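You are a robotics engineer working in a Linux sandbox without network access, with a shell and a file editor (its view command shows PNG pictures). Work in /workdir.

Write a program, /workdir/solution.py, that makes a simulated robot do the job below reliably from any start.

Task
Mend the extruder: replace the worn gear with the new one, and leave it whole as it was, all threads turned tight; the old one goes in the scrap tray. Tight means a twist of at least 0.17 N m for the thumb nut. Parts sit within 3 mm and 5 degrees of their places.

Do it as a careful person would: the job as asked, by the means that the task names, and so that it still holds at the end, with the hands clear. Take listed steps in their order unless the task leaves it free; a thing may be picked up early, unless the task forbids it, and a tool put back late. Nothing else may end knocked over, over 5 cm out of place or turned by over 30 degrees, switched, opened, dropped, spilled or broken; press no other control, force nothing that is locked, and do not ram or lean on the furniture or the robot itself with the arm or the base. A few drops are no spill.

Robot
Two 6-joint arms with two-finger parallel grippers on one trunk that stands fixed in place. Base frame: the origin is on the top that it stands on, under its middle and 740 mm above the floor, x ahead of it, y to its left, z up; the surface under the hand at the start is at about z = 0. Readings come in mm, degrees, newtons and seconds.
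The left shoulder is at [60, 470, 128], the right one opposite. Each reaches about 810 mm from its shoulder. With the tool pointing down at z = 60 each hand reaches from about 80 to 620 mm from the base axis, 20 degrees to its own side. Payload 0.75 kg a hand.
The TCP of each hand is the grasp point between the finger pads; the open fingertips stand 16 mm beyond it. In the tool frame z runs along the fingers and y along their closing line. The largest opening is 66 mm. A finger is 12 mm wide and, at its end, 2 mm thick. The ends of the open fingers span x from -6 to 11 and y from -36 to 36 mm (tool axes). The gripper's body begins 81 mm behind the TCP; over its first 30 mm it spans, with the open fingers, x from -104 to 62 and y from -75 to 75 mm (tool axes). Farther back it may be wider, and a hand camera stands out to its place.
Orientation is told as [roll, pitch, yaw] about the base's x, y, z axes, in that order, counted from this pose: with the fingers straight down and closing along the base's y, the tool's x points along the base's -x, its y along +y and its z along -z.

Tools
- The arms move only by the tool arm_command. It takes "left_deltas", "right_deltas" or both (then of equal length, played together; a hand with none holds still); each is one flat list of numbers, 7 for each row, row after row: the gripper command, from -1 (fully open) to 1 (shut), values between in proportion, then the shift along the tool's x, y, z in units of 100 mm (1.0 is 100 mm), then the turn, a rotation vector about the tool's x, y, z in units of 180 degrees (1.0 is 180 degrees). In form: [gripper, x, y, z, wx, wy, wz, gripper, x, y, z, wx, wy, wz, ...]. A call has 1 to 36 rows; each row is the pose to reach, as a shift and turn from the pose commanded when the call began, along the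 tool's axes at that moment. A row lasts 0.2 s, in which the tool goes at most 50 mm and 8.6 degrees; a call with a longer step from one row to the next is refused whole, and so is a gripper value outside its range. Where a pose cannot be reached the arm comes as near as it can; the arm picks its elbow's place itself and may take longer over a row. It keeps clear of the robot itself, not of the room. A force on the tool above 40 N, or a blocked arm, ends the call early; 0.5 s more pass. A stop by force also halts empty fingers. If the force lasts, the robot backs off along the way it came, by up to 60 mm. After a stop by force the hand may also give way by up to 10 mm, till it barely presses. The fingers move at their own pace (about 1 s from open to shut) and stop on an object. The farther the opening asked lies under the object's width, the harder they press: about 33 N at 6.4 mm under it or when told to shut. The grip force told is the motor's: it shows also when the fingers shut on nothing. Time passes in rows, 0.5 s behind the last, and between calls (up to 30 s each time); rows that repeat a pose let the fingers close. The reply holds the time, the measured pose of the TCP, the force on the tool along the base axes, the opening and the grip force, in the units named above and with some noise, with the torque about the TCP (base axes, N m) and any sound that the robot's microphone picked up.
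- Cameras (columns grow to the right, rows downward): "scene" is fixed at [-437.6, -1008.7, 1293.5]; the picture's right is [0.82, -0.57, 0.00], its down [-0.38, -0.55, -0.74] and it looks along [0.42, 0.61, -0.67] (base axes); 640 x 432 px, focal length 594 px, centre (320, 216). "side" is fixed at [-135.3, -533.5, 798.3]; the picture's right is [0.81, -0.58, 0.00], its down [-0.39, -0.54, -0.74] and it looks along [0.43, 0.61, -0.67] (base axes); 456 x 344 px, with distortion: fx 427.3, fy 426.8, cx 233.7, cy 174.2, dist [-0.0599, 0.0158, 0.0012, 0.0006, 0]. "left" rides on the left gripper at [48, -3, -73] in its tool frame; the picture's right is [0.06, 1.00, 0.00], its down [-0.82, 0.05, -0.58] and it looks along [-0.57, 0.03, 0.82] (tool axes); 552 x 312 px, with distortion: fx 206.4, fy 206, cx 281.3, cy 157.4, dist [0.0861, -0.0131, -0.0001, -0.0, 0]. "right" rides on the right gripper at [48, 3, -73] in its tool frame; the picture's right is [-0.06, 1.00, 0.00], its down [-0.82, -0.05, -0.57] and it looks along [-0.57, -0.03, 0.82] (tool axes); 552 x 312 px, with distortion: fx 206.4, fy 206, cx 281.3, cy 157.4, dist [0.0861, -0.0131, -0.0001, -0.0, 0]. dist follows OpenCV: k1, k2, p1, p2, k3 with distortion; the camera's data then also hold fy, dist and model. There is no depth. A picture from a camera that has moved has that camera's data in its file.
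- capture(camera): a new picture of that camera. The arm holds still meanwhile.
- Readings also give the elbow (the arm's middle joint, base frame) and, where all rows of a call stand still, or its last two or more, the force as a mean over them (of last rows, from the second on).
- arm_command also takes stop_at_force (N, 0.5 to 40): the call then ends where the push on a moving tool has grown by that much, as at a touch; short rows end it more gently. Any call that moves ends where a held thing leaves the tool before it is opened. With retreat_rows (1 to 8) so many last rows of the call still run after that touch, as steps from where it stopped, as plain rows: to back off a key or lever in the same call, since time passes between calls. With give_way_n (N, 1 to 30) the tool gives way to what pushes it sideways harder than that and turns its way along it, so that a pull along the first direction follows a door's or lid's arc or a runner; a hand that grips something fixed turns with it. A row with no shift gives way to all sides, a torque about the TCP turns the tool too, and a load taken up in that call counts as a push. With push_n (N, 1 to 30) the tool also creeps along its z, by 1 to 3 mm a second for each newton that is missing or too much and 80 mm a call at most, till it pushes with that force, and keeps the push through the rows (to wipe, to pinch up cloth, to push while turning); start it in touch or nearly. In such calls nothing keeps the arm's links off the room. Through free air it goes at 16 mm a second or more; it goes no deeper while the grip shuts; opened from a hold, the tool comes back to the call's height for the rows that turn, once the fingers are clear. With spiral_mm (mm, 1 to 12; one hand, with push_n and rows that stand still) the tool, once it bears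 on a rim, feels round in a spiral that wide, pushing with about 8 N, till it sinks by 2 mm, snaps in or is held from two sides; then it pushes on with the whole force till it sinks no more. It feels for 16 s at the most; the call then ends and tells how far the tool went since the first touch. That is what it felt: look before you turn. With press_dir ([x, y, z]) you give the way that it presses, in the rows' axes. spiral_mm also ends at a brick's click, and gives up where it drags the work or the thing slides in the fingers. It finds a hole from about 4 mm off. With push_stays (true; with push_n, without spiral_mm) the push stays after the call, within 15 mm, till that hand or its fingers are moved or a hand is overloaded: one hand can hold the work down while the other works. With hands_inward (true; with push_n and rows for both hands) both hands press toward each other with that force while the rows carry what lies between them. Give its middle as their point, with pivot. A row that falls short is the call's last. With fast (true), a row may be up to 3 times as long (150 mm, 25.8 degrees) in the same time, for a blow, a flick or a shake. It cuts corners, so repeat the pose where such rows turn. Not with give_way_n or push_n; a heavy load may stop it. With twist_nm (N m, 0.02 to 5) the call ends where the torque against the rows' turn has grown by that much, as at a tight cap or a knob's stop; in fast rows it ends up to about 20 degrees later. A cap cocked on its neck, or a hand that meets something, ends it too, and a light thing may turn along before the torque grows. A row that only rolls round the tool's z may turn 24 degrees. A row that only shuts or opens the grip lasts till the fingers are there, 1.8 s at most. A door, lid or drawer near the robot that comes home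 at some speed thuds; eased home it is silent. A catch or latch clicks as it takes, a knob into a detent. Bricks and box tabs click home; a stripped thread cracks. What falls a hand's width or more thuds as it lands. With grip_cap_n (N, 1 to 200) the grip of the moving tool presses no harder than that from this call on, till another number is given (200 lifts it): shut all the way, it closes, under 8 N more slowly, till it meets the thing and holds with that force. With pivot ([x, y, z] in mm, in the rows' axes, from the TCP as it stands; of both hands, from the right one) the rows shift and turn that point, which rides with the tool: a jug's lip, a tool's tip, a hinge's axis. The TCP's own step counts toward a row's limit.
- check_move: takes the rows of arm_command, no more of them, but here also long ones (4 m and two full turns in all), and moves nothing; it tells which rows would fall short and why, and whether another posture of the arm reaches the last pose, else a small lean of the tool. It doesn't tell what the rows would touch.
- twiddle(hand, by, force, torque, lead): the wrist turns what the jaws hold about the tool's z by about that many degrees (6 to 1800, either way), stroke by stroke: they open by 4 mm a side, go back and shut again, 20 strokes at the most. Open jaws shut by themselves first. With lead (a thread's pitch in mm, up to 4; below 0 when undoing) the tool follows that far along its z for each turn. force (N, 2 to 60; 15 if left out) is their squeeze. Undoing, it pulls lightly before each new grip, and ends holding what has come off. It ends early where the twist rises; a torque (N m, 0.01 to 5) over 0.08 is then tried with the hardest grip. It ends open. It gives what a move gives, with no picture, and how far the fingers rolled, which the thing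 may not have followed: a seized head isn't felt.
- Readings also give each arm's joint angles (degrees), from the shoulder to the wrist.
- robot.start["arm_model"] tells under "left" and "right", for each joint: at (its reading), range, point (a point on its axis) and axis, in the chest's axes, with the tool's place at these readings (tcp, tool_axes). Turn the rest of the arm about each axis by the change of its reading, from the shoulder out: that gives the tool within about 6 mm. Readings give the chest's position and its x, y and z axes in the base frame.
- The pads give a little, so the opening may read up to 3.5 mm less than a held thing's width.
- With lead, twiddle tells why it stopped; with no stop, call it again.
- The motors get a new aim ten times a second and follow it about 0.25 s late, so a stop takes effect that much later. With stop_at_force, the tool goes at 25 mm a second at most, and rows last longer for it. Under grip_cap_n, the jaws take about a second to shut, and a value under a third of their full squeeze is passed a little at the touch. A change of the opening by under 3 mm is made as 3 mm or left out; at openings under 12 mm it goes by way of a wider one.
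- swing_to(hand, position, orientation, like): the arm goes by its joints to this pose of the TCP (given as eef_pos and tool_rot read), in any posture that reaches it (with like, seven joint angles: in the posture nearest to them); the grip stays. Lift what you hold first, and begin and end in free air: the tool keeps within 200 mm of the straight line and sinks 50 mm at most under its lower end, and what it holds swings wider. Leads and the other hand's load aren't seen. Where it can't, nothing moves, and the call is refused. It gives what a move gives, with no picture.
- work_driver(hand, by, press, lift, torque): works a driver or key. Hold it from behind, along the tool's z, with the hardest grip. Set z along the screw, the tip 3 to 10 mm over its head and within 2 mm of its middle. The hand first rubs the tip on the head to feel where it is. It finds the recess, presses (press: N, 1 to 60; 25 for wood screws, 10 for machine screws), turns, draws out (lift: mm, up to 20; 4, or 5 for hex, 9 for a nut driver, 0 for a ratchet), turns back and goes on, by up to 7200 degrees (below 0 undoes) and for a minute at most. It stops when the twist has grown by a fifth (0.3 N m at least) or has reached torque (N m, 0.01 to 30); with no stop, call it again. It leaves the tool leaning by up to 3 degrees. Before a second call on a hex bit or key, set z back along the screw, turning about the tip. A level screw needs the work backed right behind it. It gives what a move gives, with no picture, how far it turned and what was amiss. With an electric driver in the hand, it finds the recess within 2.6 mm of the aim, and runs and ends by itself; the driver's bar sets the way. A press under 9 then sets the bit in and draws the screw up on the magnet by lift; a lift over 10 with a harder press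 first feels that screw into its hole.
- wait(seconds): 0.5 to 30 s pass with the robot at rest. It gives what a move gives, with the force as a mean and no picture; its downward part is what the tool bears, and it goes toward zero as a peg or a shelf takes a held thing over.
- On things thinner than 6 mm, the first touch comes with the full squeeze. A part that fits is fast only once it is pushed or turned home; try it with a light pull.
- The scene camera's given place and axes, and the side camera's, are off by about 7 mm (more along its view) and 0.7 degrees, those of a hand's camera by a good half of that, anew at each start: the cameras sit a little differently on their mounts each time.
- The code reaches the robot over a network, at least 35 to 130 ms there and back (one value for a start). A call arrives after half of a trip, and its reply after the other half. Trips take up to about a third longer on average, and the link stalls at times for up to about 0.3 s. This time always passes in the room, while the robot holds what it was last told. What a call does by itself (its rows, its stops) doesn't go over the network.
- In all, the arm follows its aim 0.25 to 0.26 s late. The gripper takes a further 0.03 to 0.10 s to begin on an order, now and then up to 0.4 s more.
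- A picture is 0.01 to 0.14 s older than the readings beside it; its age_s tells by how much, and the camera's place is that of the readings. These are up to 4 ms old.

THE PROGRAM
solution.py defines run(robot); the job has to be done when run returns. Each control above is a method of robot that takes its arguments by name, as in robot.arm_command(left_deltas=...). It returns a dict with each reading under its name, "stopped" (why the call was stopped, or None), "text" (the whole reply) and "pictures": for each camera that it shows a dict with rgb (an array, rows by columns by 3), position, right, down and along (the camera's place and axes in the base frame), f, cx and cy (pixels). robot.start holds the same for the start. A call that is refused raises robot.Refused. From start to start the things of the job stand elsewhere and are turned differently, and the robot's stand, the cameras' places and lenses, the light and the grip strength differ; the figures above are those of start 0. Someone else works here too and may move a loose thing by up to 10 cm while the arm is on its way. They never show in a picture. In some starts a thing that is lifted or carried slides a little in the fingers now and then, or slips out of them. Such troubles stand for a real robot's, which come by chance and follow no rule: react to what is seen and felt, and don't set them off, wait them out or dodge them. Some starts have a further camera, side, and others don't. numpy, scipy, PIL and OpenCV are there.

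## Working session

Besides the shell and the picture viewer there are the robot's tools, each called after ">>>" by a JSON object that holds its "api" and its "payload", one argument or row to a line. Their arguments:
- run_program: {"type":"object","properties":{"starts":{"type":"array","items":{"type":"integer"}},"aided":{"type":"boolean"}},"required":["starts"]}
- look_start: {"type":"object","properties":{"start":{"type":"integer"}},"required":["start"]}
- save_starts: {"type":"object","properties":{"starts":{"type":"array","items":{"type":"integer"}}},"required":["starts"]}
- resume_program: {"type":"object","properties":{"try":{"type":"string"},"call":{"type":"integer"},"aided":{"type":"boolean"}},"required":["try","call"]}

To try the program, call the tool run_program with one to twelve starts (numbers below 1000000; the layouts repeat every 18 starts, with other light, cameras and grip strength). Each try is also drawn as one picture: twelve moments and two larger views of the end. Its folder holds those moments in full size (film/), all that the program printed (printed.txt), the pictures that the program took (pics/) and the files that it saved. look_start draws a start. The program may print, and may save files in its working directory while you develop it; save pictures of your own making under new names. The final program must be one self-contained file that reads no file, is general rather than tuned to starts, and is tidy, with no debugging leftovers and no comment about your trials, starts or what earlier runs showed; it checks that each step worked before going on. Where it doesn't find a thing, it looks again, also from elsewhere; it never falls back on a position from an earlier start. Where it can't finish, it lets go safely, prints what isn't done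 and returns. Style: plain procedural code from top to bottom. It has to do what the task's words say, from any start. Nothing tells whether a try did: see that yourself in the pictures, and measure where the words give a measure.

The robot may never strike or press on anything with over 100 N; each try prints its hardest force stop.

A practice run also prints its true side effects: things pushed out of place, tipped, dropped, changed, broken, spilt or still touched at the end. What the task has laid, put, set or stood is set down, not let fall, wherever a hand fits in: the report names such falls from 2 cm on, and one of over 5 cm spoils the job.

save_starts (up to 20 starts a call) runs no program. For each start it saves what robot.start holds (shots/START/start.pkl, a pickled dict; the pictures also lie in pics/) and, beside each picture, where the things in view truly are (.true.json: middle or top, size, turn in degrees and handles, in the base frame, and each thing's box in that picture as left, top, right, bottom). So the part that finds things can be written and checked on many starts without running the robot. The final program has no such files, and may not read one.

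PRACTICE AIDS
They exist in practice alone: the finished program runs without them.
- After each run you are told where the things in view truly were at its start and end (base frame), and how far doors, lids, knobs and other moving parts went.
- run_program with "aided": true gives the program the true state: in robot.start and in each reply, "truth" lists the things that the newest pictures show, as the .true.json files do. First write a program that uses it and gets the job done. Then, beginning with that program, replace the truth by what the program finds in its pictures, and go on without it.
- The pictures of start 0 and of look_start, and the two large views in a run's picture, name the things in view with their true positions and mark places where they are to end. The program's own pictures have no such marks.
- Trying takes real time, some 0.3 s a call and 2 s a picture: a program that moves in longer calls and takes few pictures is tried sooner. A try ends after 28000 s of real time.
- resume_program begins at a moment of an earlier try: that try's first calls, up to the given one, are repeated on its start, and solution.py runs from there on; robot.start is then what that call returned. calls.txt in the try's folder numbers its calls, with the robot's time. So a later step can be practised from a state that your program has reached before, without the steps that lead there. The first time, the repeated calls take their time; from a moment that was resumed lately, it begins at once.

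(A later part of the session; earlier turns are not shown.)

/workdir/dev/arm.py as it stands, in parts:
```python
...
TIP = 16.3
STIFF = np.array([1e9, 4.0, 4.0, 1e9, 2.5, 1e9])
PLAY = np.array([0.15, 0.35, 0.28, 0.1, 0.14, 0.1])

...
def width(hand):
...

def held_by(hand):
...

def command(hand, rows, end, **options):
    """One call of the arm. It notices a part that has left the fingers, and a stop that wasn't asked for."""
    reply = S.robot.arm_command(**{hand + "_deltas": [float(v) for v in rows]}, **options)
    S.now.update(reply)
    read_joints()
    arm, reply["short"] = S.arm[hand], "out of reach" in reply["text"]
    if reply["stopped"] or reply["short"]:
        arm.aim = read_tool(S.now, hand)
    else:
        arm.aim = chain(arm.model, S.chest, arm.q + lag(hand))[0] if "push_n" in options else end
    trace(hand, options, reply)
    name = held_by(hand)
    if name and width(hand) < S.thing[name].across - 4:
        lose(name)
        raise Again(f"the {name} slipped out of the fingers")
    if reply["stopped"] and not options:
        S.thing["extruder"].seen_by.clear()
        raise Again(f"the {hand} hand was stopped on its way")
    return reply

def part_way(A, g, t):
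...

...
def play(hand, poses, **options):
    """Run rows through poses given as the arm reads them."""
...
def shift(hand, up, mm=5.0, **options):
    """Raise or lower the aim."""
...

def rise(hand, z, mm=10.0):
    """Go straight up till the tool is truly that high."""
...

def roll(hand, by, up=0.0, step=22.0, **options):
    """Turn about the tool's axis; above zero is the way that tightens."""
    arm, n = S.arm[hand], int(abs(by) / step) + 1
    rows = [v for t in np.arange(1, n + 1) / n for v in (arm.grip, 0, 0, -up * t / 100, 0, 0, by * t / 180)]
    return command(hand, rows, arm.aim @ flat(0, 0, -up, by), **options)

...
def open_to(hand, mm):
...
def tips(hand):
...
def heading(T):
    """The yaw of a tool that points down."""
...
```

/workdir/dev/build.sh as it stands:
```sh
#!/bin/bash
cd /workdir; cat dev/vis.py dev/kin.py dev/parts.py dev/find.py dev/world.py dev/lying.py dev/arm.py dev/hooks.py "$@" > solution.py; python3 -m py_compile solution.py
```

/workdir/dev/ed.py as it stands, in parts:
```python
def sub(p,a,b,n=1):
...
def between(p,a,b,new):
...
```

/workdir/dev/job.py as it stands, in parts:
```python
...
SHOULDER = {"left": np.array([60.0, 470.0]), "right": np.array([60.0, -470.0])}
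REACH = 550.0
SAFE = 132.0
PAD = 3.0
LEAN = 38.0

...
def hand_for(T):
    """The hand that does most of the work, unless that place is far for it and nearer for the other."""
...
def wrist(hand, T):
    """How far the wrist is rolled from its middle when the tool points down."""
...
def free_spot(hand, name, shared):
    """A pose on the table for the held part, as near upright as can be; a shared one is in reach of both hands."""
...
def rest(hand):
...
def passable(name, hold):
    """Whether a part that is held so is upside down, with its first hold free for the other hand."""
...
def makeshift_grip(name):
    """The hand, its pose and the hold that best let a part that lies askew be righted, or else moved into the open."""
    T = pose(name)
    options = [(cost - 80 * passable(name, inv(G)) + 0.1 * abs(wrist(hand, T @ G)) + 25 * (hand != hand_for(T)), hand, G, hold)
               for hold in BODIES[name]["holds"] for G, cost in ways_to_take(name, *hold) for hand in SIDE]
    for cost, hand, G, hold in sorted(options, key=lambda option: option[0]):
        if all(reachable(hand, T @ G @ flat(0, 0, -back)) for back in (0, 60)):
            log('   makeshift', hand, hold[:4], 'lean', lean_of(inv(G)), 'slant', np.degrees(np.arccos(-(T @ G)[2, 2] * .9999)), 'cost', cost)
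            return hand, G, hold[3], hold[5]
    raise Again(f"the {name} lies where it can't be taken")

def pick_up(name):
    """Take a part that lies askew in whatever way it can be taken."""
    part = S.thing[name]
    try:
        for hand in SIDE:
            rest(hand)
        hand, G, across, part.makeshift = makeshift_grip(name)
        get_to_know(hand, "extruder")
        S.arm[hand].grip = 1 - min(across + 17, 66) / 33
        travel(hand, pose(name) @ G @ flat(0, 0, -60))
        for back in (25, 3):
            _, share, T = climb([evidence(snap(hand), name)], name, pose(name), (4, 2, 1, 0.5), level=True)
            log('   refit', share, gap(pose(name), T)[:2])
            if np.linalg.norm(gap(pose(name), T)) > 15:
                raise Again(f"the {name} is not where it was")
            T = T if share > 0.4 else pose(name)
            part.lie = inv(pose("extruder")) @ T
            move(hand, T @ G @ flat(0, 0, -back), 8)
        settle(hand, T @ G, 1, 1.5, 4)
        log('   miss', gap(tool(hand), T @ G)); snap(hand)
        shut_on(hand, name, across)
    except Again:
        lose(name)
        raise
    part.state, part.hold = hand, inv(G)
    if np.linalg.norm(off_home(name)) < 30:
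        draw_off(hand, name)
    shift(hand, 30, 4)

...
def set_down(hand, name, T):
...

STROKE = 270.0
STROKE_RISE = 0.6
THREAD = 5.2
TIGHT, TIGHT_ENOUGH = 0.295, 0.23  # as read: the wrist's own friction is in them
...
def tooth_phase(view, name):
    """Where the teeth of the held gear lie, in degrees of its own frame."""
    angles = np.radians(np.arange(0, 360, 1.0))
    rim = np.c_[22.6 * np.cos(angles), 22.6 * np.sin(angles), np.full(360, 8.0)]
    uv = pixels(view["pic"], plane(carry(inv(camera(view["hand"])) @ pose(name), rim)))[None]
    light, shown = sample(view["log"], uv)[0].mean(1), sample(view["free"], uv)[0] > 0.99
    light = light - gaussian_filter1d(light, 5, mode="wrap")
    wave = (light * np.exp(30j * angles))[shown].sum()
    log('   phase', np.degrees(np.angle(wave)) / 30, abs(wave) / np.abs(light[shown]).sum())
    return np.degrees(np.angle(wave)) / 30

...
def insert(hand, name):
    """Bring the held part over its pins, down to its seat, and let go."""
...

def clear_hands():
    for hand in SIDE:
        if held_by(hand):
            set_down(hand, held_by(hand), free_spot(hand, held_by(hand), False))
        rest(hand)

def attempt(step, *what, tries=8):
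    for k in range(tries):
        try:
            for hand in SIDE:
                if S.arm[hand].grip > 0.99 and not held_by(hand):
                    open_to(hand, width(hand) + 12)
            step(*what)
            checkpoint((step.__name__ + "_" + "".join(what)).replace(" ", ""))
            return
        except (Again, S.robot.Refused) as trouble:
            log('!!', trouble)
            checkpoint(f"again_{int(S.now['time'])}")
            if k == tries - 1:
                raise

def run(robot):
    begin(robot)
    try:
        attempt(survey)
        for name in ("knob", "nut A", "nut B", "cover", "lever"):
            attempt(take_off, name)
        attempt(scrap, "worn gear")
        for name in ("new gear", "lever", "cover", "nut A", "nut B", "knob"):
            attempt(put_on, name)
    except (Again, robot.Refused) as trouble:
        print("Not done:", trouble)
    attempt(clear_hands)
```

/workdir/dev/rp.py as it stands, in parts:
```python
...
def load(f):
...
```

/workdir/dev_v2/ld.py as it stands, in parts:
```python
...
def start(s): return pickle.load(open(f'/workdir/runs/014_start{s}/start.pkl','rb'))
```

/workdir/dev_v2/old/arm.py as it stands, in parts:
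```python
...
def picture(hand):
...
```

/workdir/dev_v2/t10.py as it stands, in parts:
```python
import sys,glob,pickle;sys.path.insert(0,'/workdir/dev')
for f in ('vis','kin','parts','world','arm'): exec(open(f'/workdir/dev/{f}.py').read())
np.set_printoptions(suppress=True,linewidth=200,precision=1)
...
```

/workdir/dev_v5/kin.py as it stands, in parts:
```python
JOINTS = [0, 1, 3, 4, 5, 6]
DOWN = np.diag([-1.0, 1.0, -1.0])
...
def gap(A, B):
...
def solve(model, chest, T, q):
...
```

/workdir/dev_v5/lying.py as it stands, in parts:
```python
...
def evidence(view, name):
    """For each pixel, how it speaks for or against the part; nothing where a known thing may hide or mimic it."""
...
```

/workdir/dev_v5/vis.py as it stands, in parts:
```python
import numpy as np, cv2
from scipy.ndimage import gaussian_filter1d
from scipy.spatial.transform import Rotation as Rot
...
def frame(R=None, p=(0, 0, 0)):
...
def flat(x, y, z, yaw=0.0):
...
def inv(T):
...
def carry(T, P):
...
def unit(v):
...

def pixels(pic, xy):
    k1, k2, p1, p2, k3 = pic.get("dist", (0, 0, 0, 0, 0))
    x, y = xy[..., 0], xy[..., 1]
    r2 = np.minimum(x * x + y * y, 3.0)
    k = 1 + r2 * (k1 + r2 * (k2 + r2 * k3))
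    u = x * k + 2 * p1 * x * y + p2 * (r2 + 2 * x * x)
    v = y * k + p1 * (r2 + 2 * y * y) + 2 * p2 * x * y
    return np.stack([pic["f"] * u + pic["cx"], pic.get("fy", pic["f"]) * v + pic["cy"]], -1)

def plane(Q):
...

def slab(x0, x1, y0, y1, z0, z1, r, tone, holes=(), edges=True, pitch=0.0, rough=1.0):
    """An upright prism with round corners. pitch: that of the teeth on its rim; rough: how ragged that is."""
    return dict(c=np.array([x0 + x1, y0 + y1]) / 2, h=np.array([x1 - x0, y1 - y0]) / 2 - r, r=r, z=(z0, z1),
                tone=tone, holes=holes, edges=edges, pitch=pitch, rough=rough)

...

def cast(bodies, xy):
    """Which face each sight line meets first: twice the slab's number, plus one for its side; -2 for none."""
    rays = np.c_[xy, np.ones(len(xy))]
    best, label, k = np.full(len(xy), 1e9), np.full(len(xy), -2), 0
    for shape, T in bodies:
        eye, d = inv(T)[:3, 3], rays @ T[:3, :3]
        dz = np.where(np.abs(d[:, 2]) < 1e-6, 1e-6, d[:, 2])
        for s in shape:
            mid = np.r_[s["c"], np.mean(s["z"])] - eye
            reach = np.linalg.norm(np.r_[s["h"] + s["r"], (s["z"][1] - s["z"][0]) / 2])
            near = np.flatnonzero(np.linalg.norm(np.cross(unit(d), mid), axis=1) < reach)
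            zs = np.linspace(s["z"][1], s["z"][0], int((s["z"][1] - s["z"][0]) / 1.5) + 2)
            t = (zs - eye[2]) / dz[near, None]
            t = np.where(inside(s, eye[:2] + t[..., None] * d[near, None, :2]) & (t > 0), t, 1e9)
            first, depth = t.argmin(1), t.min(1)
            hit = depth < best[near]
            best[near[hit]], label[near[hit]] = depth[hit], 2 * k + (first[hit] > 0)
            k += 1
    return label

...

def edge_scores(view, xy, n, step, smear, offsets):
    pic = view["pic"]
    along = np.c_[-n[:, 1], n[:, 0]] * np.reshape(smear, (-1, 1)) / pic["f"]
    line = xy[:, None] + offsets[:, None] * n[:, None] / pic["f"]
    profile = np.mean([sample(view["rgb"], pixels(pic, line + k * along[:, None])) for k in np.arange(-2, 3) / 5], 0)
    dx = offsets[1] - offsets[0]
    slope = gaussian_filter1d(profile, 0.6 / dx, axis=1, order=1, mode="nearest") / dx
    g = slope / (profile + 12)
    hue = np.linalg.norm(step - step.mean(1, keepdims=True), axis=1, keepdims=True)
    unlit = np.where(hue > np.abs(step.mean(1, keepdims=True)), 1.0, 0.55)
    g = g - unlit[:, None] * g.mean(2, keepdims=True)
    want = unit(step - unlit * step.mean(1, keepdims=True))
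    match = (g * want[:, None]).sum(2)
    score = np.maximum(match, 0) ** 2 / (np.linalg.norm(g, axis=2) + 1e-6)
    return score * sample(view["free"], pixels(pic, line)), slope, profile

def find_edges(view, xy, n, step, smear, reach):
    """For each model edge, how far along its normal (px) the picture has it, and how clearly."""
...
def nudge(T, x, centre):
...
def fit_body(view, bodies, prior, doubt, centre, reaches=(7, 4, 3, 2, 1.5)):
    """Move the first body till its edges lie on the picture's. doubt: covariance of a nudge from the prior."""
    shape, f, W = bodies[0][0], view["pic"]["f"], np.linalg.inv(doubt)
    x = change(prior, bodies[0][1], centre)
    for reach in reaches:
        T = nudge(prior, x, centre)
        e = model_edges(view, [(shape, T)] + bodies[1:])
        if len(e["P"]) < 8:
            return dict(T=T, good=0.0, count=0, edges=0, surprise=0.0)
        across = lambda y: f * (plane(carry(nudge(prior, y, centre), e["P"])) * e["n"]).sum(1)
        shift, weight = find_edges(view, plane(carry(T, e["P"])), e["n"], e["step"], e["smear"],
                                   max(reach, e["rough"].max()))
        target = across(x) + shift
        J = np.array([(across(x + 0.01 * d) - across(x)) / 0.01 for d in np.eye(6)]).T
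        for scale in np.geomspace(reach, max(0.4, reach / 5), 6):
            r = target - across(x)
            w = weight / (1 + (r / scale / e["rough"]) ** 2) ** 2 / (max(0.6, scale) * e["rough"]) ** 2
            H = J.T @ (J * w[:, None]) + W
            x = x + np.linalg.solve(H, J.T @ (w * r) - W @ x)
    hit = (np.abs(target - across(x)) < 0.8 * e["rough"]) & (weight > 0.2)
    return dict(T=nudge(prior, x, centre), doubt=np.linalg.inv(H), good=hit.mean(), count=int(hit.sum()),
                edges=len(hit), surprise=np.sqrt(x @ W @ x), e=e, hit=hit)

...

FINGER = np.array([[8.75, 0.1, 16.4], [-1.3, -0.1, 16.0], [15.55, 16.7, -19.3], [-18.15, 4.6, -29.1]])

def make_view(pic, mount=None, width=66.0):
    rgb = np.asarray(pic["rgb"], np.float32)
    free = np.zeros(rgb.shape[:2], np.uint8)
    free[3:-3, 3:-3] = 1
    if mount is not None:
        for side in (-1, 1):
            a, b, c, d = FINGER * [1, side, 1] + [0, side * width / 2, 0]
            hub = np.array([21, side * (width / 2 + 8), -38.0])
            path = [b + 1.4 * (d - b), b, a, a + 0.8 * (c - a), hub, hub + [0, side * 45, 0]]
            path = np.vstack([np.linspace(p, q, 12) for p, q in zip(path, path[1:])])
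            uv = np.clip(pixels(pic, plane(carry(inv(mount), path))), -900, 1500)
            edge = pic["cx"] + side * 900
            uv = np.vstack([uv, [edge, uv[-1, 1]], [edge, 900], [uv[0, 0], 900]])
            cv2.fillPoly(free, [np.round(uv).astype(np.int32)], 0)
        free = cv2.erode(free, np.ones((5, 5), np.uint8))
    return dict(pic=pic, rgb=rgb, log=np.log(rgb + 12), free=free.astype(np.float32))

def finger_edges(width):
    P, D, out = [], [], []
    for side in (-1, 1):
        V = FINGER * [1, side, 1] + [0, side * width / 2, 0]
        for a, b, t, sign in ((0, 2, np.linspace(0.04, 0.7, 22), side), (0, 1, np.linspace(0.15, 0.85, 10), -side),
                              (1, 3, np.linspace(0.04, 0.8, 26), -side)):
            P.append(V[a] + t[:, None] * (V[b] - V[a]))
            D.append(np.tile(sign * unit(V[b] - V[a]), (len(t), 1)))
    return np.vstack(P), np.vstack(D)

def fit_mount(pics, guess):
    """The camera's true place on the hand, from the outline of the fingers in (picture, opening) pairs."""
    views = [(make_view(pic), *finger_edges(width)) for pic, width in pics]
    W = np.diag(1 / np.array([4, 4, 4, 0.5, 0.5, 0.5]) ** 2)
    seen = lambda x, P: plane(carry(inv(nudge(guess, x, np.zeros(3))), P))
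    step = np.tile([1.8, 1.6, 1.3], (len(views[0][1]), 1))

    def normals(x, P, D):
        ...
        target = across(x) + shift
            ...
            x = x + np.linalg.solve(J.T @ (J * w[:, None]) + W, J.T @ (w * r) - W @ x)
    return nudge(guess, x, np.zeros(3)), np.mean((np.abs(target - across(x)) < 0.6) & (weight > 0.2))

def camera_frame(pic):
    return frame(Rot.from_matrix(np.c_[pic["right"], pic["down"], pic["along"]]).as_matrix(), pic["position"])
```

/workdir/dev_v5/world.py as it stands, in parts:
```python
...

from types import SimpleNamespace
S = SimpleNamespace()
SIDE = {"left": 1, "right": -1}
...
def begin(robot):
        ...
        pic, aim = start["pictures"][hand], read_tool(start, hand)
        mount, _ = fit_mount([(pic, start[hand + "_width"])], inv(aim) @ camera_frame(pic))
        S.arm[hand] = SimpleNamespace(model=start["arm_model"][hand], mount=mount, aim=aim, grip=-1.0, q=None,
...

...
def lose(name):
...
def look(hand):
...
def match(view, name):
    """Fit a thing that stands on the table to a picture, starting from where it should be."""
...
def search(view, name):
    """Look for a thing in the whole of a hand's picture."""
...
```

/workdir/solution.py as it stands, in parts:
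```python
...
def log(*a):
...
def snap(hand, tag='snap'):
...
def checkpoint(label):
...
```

```bash
cd /workdir && grep "@@\|heard\|crack\|felt\|==\|!!" runs/036_start30/log.txt
```

```text
   felt [0.19, 0.26, 0.28, 0.21, 0.24]
   felt [0.23, 0.24, 0.22, 0.1, 0.01]
   felt [0.04, 0.14, 0.2, 0.25, 0.37]
== put_on_nutA 945.6
   felt [0.2, 0.3, 0.29]
== put_on_nutB 1123.0
@@ 267.0 33.3
@@ nut A 2 22@-93 32@-94 31@-94 25@-95 29@-95 22@-96 21@-96 18@-96 16@-96 15@-96
@@ 264.0 33.3
@@ nut A 2 23@-97 16@-97 13@-97 14@-97 13@-97 14@-97 28@-97 33@-98 31@-98 40@-99
@@ 261.0 32.9
@@ nut A 2 24@-100 40@-100 32@-101 39@-101 34@-102 35@-102 33@-103 30@-103 25@-104 18@-104
@@ 79.0 32.8
@@ nut B 2 23@79 25@78 15@78 18@78 17@77 22@77 13@77 9@77 13@77 19@77
@@ 77.0 32.9
@@ nut B 2 8@77 21@76 26@76 23@76 29@76 31@75 36@74 36@73 36@72 36@71
@@ 71.0 32.7
@@ nut B 2 24@71 37@70 35@69 35@69 37@68 32@68 30@67 31@67 24@66 26@66
```

```bash
cd /workdir/dev && python3 - <<'EOF'
from ed import *
between('job.py','def clear_hands():',None,'''def clear_hands():
    for hand in SIDE:
        if held_by(hand):
            set_down(hand, held_by(hand), free_spot(hand, held_by(hand), False))
        rest(hand)

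def let_go_below():
    """The last resort: lower what a hand holds onto whatever is under it, open and draw back."""
    for hand in SIDE:
        if held_by(hand):
            shift(hand, -tips(hand)[2], 4, stop_at_force=10)
            lose(held_by(hand))
            open_to(hand, min(width(hand) + 13, 66))
        rise(hand, SAFE + TIP)

def attempt(step, *what):
    """Try a step till it works. Tells what went wrong last if it never does."""
    for _ in range(8):
        try:
            for hand in SIDE:
                if S.arm[hand].grip > 0.99 and not held_by(hand):
                    open_to(hand, width(hand) + 12)
            step(*what)
            checkpoint((step.__name__ + "_" + "".join(what)).replace(" ", ""))
            return None
        except (Again, S.robot.Refused, np.linalg.LinAlgError) as error:
            trouble = str(error)
            log('!!', trouble)
            checkpoint(f"again_{int(S.now['time'])}")
    return trouble

def run(robot):
    begin(robot)
    plan = [("find the extruder and the trays", survey)]
    plan += [(f"take the {name} off", take_off, name) for name in ("knob", "nut A", "nut B", "cover", "lever")]
    plan += [("put the worn gear in the scrap tray", scrap, "worn gear")]
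    plan += [(f"fit the {name}", put_on, name) for name in ("new gear", "lever", "cover", "nut A", "nut B", "knob")]
    for k, (_, *step) in enumerate(plan):
        trouble = attempt(*step)
        if trouble:
            print(f"Stopped because {trouble}. Not done:", ", ".join(words for words, *_ in plan[k:]))
            break
    if attempt(clear_hands) and attempt(let_go_below):
        print("Not done: the hands are not clear")
''')
sub('world.py','from types import SimpleNamespace\nS = ','S = ')
sub('vis.py','import numpy as np, cv2\n','''"""Replace the extruder's worn gear.

The fixed cameras show roughly where things stand; the hand cameras then fit edge models of them, which also corrects
the arms' readings. Knob, thumb nuts, cover and lever are taken off and laid aside, the worn gear goes into the scrap
tray, and the new gear and the other parts are put on in reverse order. A step that fails is tried anew, and a part
that was moved or has fallen is searched for and righted. Units: mm, degrees, N and N m, in the base frame.
"""
from types import SimpleNamespace

import cv2
import numpy as np
''')
EOF
cat > final.py <<'EOF'
import re,ast
src='\n\n'.join(open(f'/workdir/dev/{f}.py').read().strip('\n') for f in ('vis','kin','parts','find','world','lying','arm','job'))+'\n'
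src=src.replace('evidence(snap(hand), name)','evidence(look(hand), name)').replace(', e=e, hit=hit)',')')
out=[l for l in src.split('\n') if not re.match(r'\s*(if text != .*: )?(log|note|trace|checkpoint|snap)\(',l)]
src='\n'.join(out)
src=re.sub(r'\n\n+(?=(def |class |# -----))',r'\n\n\n',src)
src=re.sub(r'(# -----[^\n]*\n(?:#[^\n]*\n)*)\n+',r'\1\n',src)
lines=src.split('\n');res=[];infn=False
for l in lines:
    if l and not l[0].isspace() and not l.startswith((')','}')):
        if infn and res[-1]=='' and res[-2]!='': res.append('')
        infn=l.startswith(('def ','class '))
    res.append(l)
src='\n'.join(res)
assert not re.search(r'(?<![\w."])(log|note|trace|checkpoint|snap|truth)\(',src)
tree=ast.parse(src)
names=[n.id for n in ast.walk(tree) if isinstance(n,ast.Name) and isinstance(n.ctx,ast.Load)]
defs=[n.name for n in tree.body if isinstance(n,(ast.FunctionDef,ast.ClassDef))]+[t.id for n in tree.body if isinstance(n,ast.Assign) for T in n.targets for t in ast.walk(T) if isinstance(t,ast.Name)]
print('unused',[d for d in defs if d not in names and d!='run'],'dups',[d for d in set(defs) if defs.count(d)>1])
import builtins
for fn in tree.body:
    if isinstance(fn,ast.FunctionDef):
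        st={n.id for n in ast.walk(fn) if isinstance(n,ast.Name) and isinstance(n.ctx,ast.Store)}|{a.arg for n in ast.walk(fn) if isinstance(n,ast.arguments) for a in n.args+n.kwonlyargs+[x for x in (n.vararg,n.kwarg) if x]}|{n.name for n in ast.walk(fn) if isinstance(n,(ast.FunctionDef,ast.ExceptHandler)) and n is not fn and n.name}
        ld={n.id for n in ast.walk(fn) if isinstance(n,ast.Name) and isinstance(n.ctx,ast.Load)}
        if st-ld-{'_'}: print(fn.name,'unused',st-ld-{'_'})
        un=ld-st-set(defs)-set(dir(builtins))-{'np','cv2','Rot','gaussian_filter1d','SimpleNamespace'}
        if un: print(fn.name,'UNDEFINED',un)
print('long',[(k+1,len(l)) for k,l in enumerate(src.split('\n')) if len(l)>120])
open('/workdir/solution.py','w').write(src);print(len(src.split('\n')),'lines')
EOF
python3 final.py; awk 'length>120{print FILENAME": "FNR": "$0}' vis.py kin.py parts.py find.py world.py lying.py arm.py job.py | grep -v "log("
```

```text
unused [] dups []
finger_edges unused {'out'}
long [(74, 126), (445, 125), (1238, 121), (1527, 127), (1743, 121)]
1854 lines
vis.py: 62: TONES = {"table": (170, 140, 100), "base": (62, 63, 66), "deck": (108, 108, 112), "hole": (70, 42, 14), "black": (25, 25, 27),
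parts.py: 53:                   mouths=[(*hole, z) for hole in ((18.8, 0, 13.8), (-54, 0, 3), (54, 16, 3), (-13, 0, 3.5)) for z in (0, 6)],
job.py: 142:     at = lambda k: flat(*(A[:3, 3] + k * g[:3]), heading(A) + k * g[5]) @ part_way(lean_from, gap(lean_from, lean_to), k)
job.py: 414:     options = [(cost - 80 * passable(name, inv(G)) + 0.1 * abs(wrist(hand, T @ G)) + 25 * (hand != hand_for(T)), hand, G, hold)
job.py: 625:             play(hand, [S.arm[hand].aim @ flat(0, 0, 0, a) for a in (2, 4, 6, 4, 2, 0, -2, -4, -6, -4, -2, 0)], push_n=2)
```

```bash
cd /workdir/dev && python3 - <<'EOF'
from ed import *
between('vis.py','TONES = {','def slab','''TONES = {"table": (170, 140, 100), "base": (62, 63, 66), "deck": (108, 108, 112), "hole": (70, 42, 14),
         "black": (25, 25, 27), "orange": (185, 85, 28), "green": (45, 125, 50), "brass": (165, 128, 36),
         "blue": (35, 70, 150), "steel": (150, 148, 148), "white": (195, 188, 182), "brown": (95, 75, 55),
         "tray": (105, 105, 110), "red": (165, 35, 35), "olive": (32, 46, 21), "amber": (82, 51, 15),
         "dun": (103, 95, 87)}

''')
sub('vis.py','    P, D, out = [], [], []\n','    """Points on the fingers\' edges in the tool\'s frame, and the way that each edge runs."""\n    P, D = [], []\n')
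sub('vis.py','FINGER = np.array','# ---------------------------------------------------------------- the fingers in the picture\n\nFINGER = np.array')
sub('vis.py','def cast(bodies, xy):','# ---------------------------------------------------------------- fitting shapes to the edges in a picture\n\ndef cast(bodies, xy):')
sub('vis.py','def make_view(pic, mount=None, width=66.0):\n','def make_view(pic, mount=None, width=66.0):\n    """A picture with its log colours and the mask of what the fingers leave free."""\n')
sub('vis.py','def edge_scores(view, xy, n, step, smear, offsets):\n','def edge_scores(view, xy, n, step, smear, offsets):\n    """How well the picture shows each edge\'s colour step at these offsets along its normal."""\n')
sub('vis.py','def pixels(pic, xy):\n','def pixels(pic, xy):\n    """From the plane at unit depth to the picture, through the lens."""\n')
sub('vis.py','''    return nudge(guess, x, np.zeros(3)), np.mean((np.abs(target - across(x)) < 0.6) & (weight > 0.2))''','''    return nudge(guess, x, np.zeros(3))''')
between('vis.py','def fit_mount(pics, guess)','def camera_frame','''def fit_mount(pic, width, guess):
    """The camera's true place on the hand, from the outline of the fingers in its picture."""
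    view, (P, D), f, x = make_view(pic), finger_edges(width), pic["f"], np.zeros(6)
    W = np.diag(1 / np.array([4, 4, 4, 0.5, 0.5, 0.5]) ** 2)
    step = np.tile([1.8, 1.6, 1.3], (len(P), 1))
    seen = lambda y, points: plane(carry(inv(nudge(guess, y, np.zeros(3))), points))
    normals = lambda y: unit(seen(y, P + 0.05 * D) - seen(y, P))[:, ::-1] * [1, -1]
    n, offsets = normals(x), np.arange(-60, 60.1, 0.5)
    score = gaussian_filter1d(np.sqrt(edge_scores(view, seen(x, P), n, step, 3, offsets)[0]), 3, axis=1)
    grid = np.stack(np.meshgrid(*[np.arange(-12, 12.1, 1.0)] * 3), -1).reshape(-1, 3)
    Q = carry(inv(guess), P)
    shift = f * ((plane(Q - grid[:, None]) - plane(Q)) * n).sum(2)
    x[:3] = grid[score[np.arange(len(P)), np.clip(np.round(2 * shift + 120), 0, 240).astype(int)].sum(1).argmax()]
    for reach in (4, 3, 2, 1.5):
        n = normals(x)
        across = lambda y: f * (seen(y, P) * n).sum(1)
        shift, weight = find_edges(view, seen(x, P), n, step, 3, reach)
        target = across(x) + shift
        J = np.array([(across(x + 0.01 * d) - across(x)) / 0.01 for d in np.eye(6)]).T
        for scale in np.geomspace(reach, 0.4, 5):
            r = target - across(x)
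            w = weight / (1 + (r / scale) ** 2) ** 2 / 0.3 ** 2
            x = x + np.linalg.solve(J.T @ (J * w[:, None]) + W, J.T @ (w * r) - W @ x)
    return nudge(guess, x, np.zeros(3))

''')
sub('world.py','mount, _ = fit_mount([(pic, start[hand + "_width"])], inv(aim) @ camera_frame(pic))','mount = fit_mount(pic, start[hand + "_width"], inv(aim) @ camera_frame(pic))')
sub('kin.py','JOINTS = [0, 1, 3, 4, 5, 6]','# ---------------------------------------------------------------- kinematics\n\nJOINTS = [0, 1, 3, 4, 5, 6]')
sub('parts.py','''mouths=[(*hole, z) for hole in ((18.8, 0, 13.8), (-54, 0, 3), (54, 16, 3), (-13, 0, 3.5)) for z in (0, 6)],''','''mouths=[(*hole, z) for hole in ((18.8, 0, 13.8), (-54, 0, 3), (54, 16, 3), (-13, 0, 3.5))
                          for z in (0, 6)],''')
sub('job.py','''    at = lambda k: flat(*(A[:3, 3] + k * g[:3]), heading(A) + k * g[5]) @ part_way(lean_from, gap(lean_from, lean_to), k)''','''    swung = gap(lean_from, lean_to)
    at = lambda k: flat(*(A[:3, 3] + k * g[:3]), heading(A) + k * g[5]) @ part_way(lean_from, swung, k)''')
sub('job.py','''    options = [(cost - 80 * passable(name, inv(G)) + 0.1 * abs(wrist(hand, T @ G)) + 25 * (hand != hand_for(T)), hand, G, hold)
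               for hold''','''    bother = lambda hand, G: 0.1 * abs(wrist(hand, T @ G)) + 25 * (hand != hand_for(T)) - 80 * passable(name, inv(G))
    options = [(cost + bother(hand, G), hand, G, hold)
               for hold''')
sub('job.py','''    for cost, hand, G, hold in sorted(options''','''    for _, hand, G, hold in sorted(options''')
sub('job.py',""", 'cost', cost)
            return hand, G""",""")
            return hand, G""")
sub('job.py','''            play(hand, [S.arm[hand].aim @ flat(0, 0, 0, a) for a in (2, 4, 6, 4, 2, 0, -2, -4, -6, -4, -2, 0)], push_n=2)''','''            wiggle = (2, 4, 6, 4, 2, 0, -2, -4, -6, -4, -2, 0)
            play(hand, [S.arm[hand].aim @ flat(0, 0, 0, a) for a in wiggle], push_n=2)''')
sub('arm.py','''    reply = S.robot.arm_command(**{hand + "_deltas": [float(v) for v in rows]}, **options)''','''    reply = S.robot.arm_command(**{hand + "_deltas": rows}, **options)''')
sub('arm.py','''    rows = [v for t in np.arange(1, n + 1) / n for v in''','''    rows = [float(v) for t in np.arange(1, n + 1) / n for v in''')
sub('arm.py','''STIFF = np.array([1e9, 4.0, 4.0, 1e9, 2.5, 1e9])
PLAY = np.array([0.15, 0.35, 0.28, 0.1, 0.14, 0.1])''','''STIFF = np.array([1e9, 4.0, 4.0, 1e9, 2.5, 1e9])  # N m for each degree, of the joints whose give matters
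PLAY = np.array([0.15, 0.35, 0.28, 0.1, 0.14, 0.1])  # degrees that friction takes''')
sub('job.py','''REACH = 550.0
SAFE = 132.0
PAD = 3.0
LEAN = 38.0''','''REACH = 550.0  # from the shoulder, with the tool pointing down
SAFE = 132.0  # a height at which the fingertips clear the extruder
PAD = 3.0  # from the tool's axis to the middle of the fingertips
LEAN = 38.0  # the most that the tool may lean near the table''')
sub('job.py','''STROKE = 270.0
STROKE_RISE = 0.6
THREAD = 5.2''','''STROKE, STROKE_RISE = 270.0, 0.6  # one roll of the wrist, and how far it moves a nut along its stud
THREAD = 5.2  # how far a nut rises till it is free''')
EOF
python3 - <<'EOF'
import pickle,glob,sys
sys.path.insert(0,'/workdir/dev')
A={};exec(open('/workdir/dev_v5/vis.py').read()+open('/workdir/dev_v5/kin.py').read(),A)
B={};exec(open('/workdir/dev/vis.py').read()+open('/workdir/dev/kin.py').read(),B)
import numpy as np
for f in sorted(glob.glob('/workdir/shots/*/start.pkl'))[:4]:
    s=pickle.load(open(f,'rb'))
    for h in ('left','right'):
        pic=s['pictures'][h];g=A['inv'](A['read_tool'](s,h))@A['camera_frame'](pic)
        print(np.abs(A['fit_mount']([(pic,s[h+'_width'])],g)[0]-B['fit_mount'](pic,s[h+'_width'],g)).max())
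EOF
python3 final.py; grep -n "name in SIDE\|\"short\"" ../solution.py | head; sed -n 1,40p ../solution.py; sed -n 1040,1100p ../solution.py
```

```text
0.0
0.0
0.0
0.0
0.0
0.0
0.0
0.0
unused [] dups []
long []
1862 lines
937:    arm, reply["short"] = S.arm[hand], "out of reach" in reply["text"]
938:    if reply["stopped"] or reply["short"]:
970:        if reply["stopped"] or reply["short"]:
"""Replace the extruder's worn gear.

The fixed cameras show roughly where things stand; the hand cameras then fit edge models of them, which also corrects
the arms' readings. Knob, thumb nuts, cover and lever are taken off and laid aside, the worn gear goes into the scrap
tray, and the new gear and the other parts are put on in reverse order. A step that fails is tried anew, and a part
that was moved or has fallen is searched for and righted. Units: mm, degrees, N and N m, in the base frame.
"""
from types import SimpleNamespace

import cv2
import numpy as np
from scipy.ndimage import gaussian_filter1d
from scipy.spatial.transform import Rotation as Rot


# ---------------------------------------------------------------- frames

def frame(R=None, p=(0, 0, 0)):
    T = np.eye(4)
    T[:3, :3] = np.eye(3) if R is None else R
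    T[:3, 3] = p
    return T


def spin(w):
    return Rot.from_rotvec(np.asarray(w, float), degrees=True).as_matrix()


def turn_of(R):
    return Rot.from_matrix(R[:3, :3]).as_rotvec(degrees=True)


def flat(x, y, z, yaw=0.0):
    return frame(spin([0, 0, yaw]), [x, y, z])


def raised(T, mm):
    return frame(p=[0, 0, mm]) @ T


    want = np.linalg.solve(A.T @ A + np.diag([0.3, 1.5, 1.0, 0.1, 0.1, 0.01]), A.T @ (weight * g))
    ahead = np.where(STIFF < 10, PLAY * np.clip(want / 0.08, -1, 1) - lag(hand), 0)
    aimed = solve(arm.model, S.chest, arm.aim, arm.q)
    return play(hand, [chain(arm.model, S.chest, aimed + want + 0.7 * ahead)[0]] * 3)


def ease(hand):
    """Take the strain off the motors, so that the tool neither pushes nor creeps."""
    arm = S.arm[hand]
    play(hand, [chain(arm.model, S.chest, solve(arm.model, S.chest, arm.aim, arm.q) - lag(hand))[0]] * 2)


def settle(hand, T, across=0.5, along=1.0, tries=10):
    """Work the joints through their friction till the tool stands at T."""
    for _ in range(tries):
        g = gap(tool(hand), T)
        there = np.hypot(*g[:2]) < across and abs(g[2]) < along and np.abs(g[3:]).max() < 0.8
        if there or np.linalg.norm(S.now[hand + "_wrist_force"]) > 28:
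            break
        coax(hand, T)


def open_to(hand, mm):
    arm = S.arm[hand]
    arm.grip = float(np.clip(1 - mm / 33.0, -1, 1))
    play(hand, [arm.aim])


def press(hand, newtons, **options):
    play(hand, [S.arm[hand].aim] * 8, push_n=newtons, **options)
    ease(hand)


def upright(x, y, tip_z, yaw):
    """The tool pointing down with its fingertips there."""
    return flat(x, y, tip_z + TIP, yaw) @ frame(DOWN)


def tips(hand):
    return carry(tool(hand), [0, 0, TIP])


def heading(T):
    """The yaw of a tool that points down."""
    return yaw_of(T @ frame(DOWN))


# ---------------------------------------------------------------- room for the hands

SHOULDER = {"left": np.array([60.0, 470.0]), "right": np.array([60.0, -470.0])}
REACH = 550.0  # from the shoulder, with the tool pointing down
SAFE = 132.0  # a height at which the fingertips clear the extruder
PAD = 3.0  # from the tool's axis to the middle of the fingertips
LEAN = 38.0  # the most that the tool may lean near the table


def other(hand):
    return "left" if hand == "right" else "right"


def stretch(hand, T):
```

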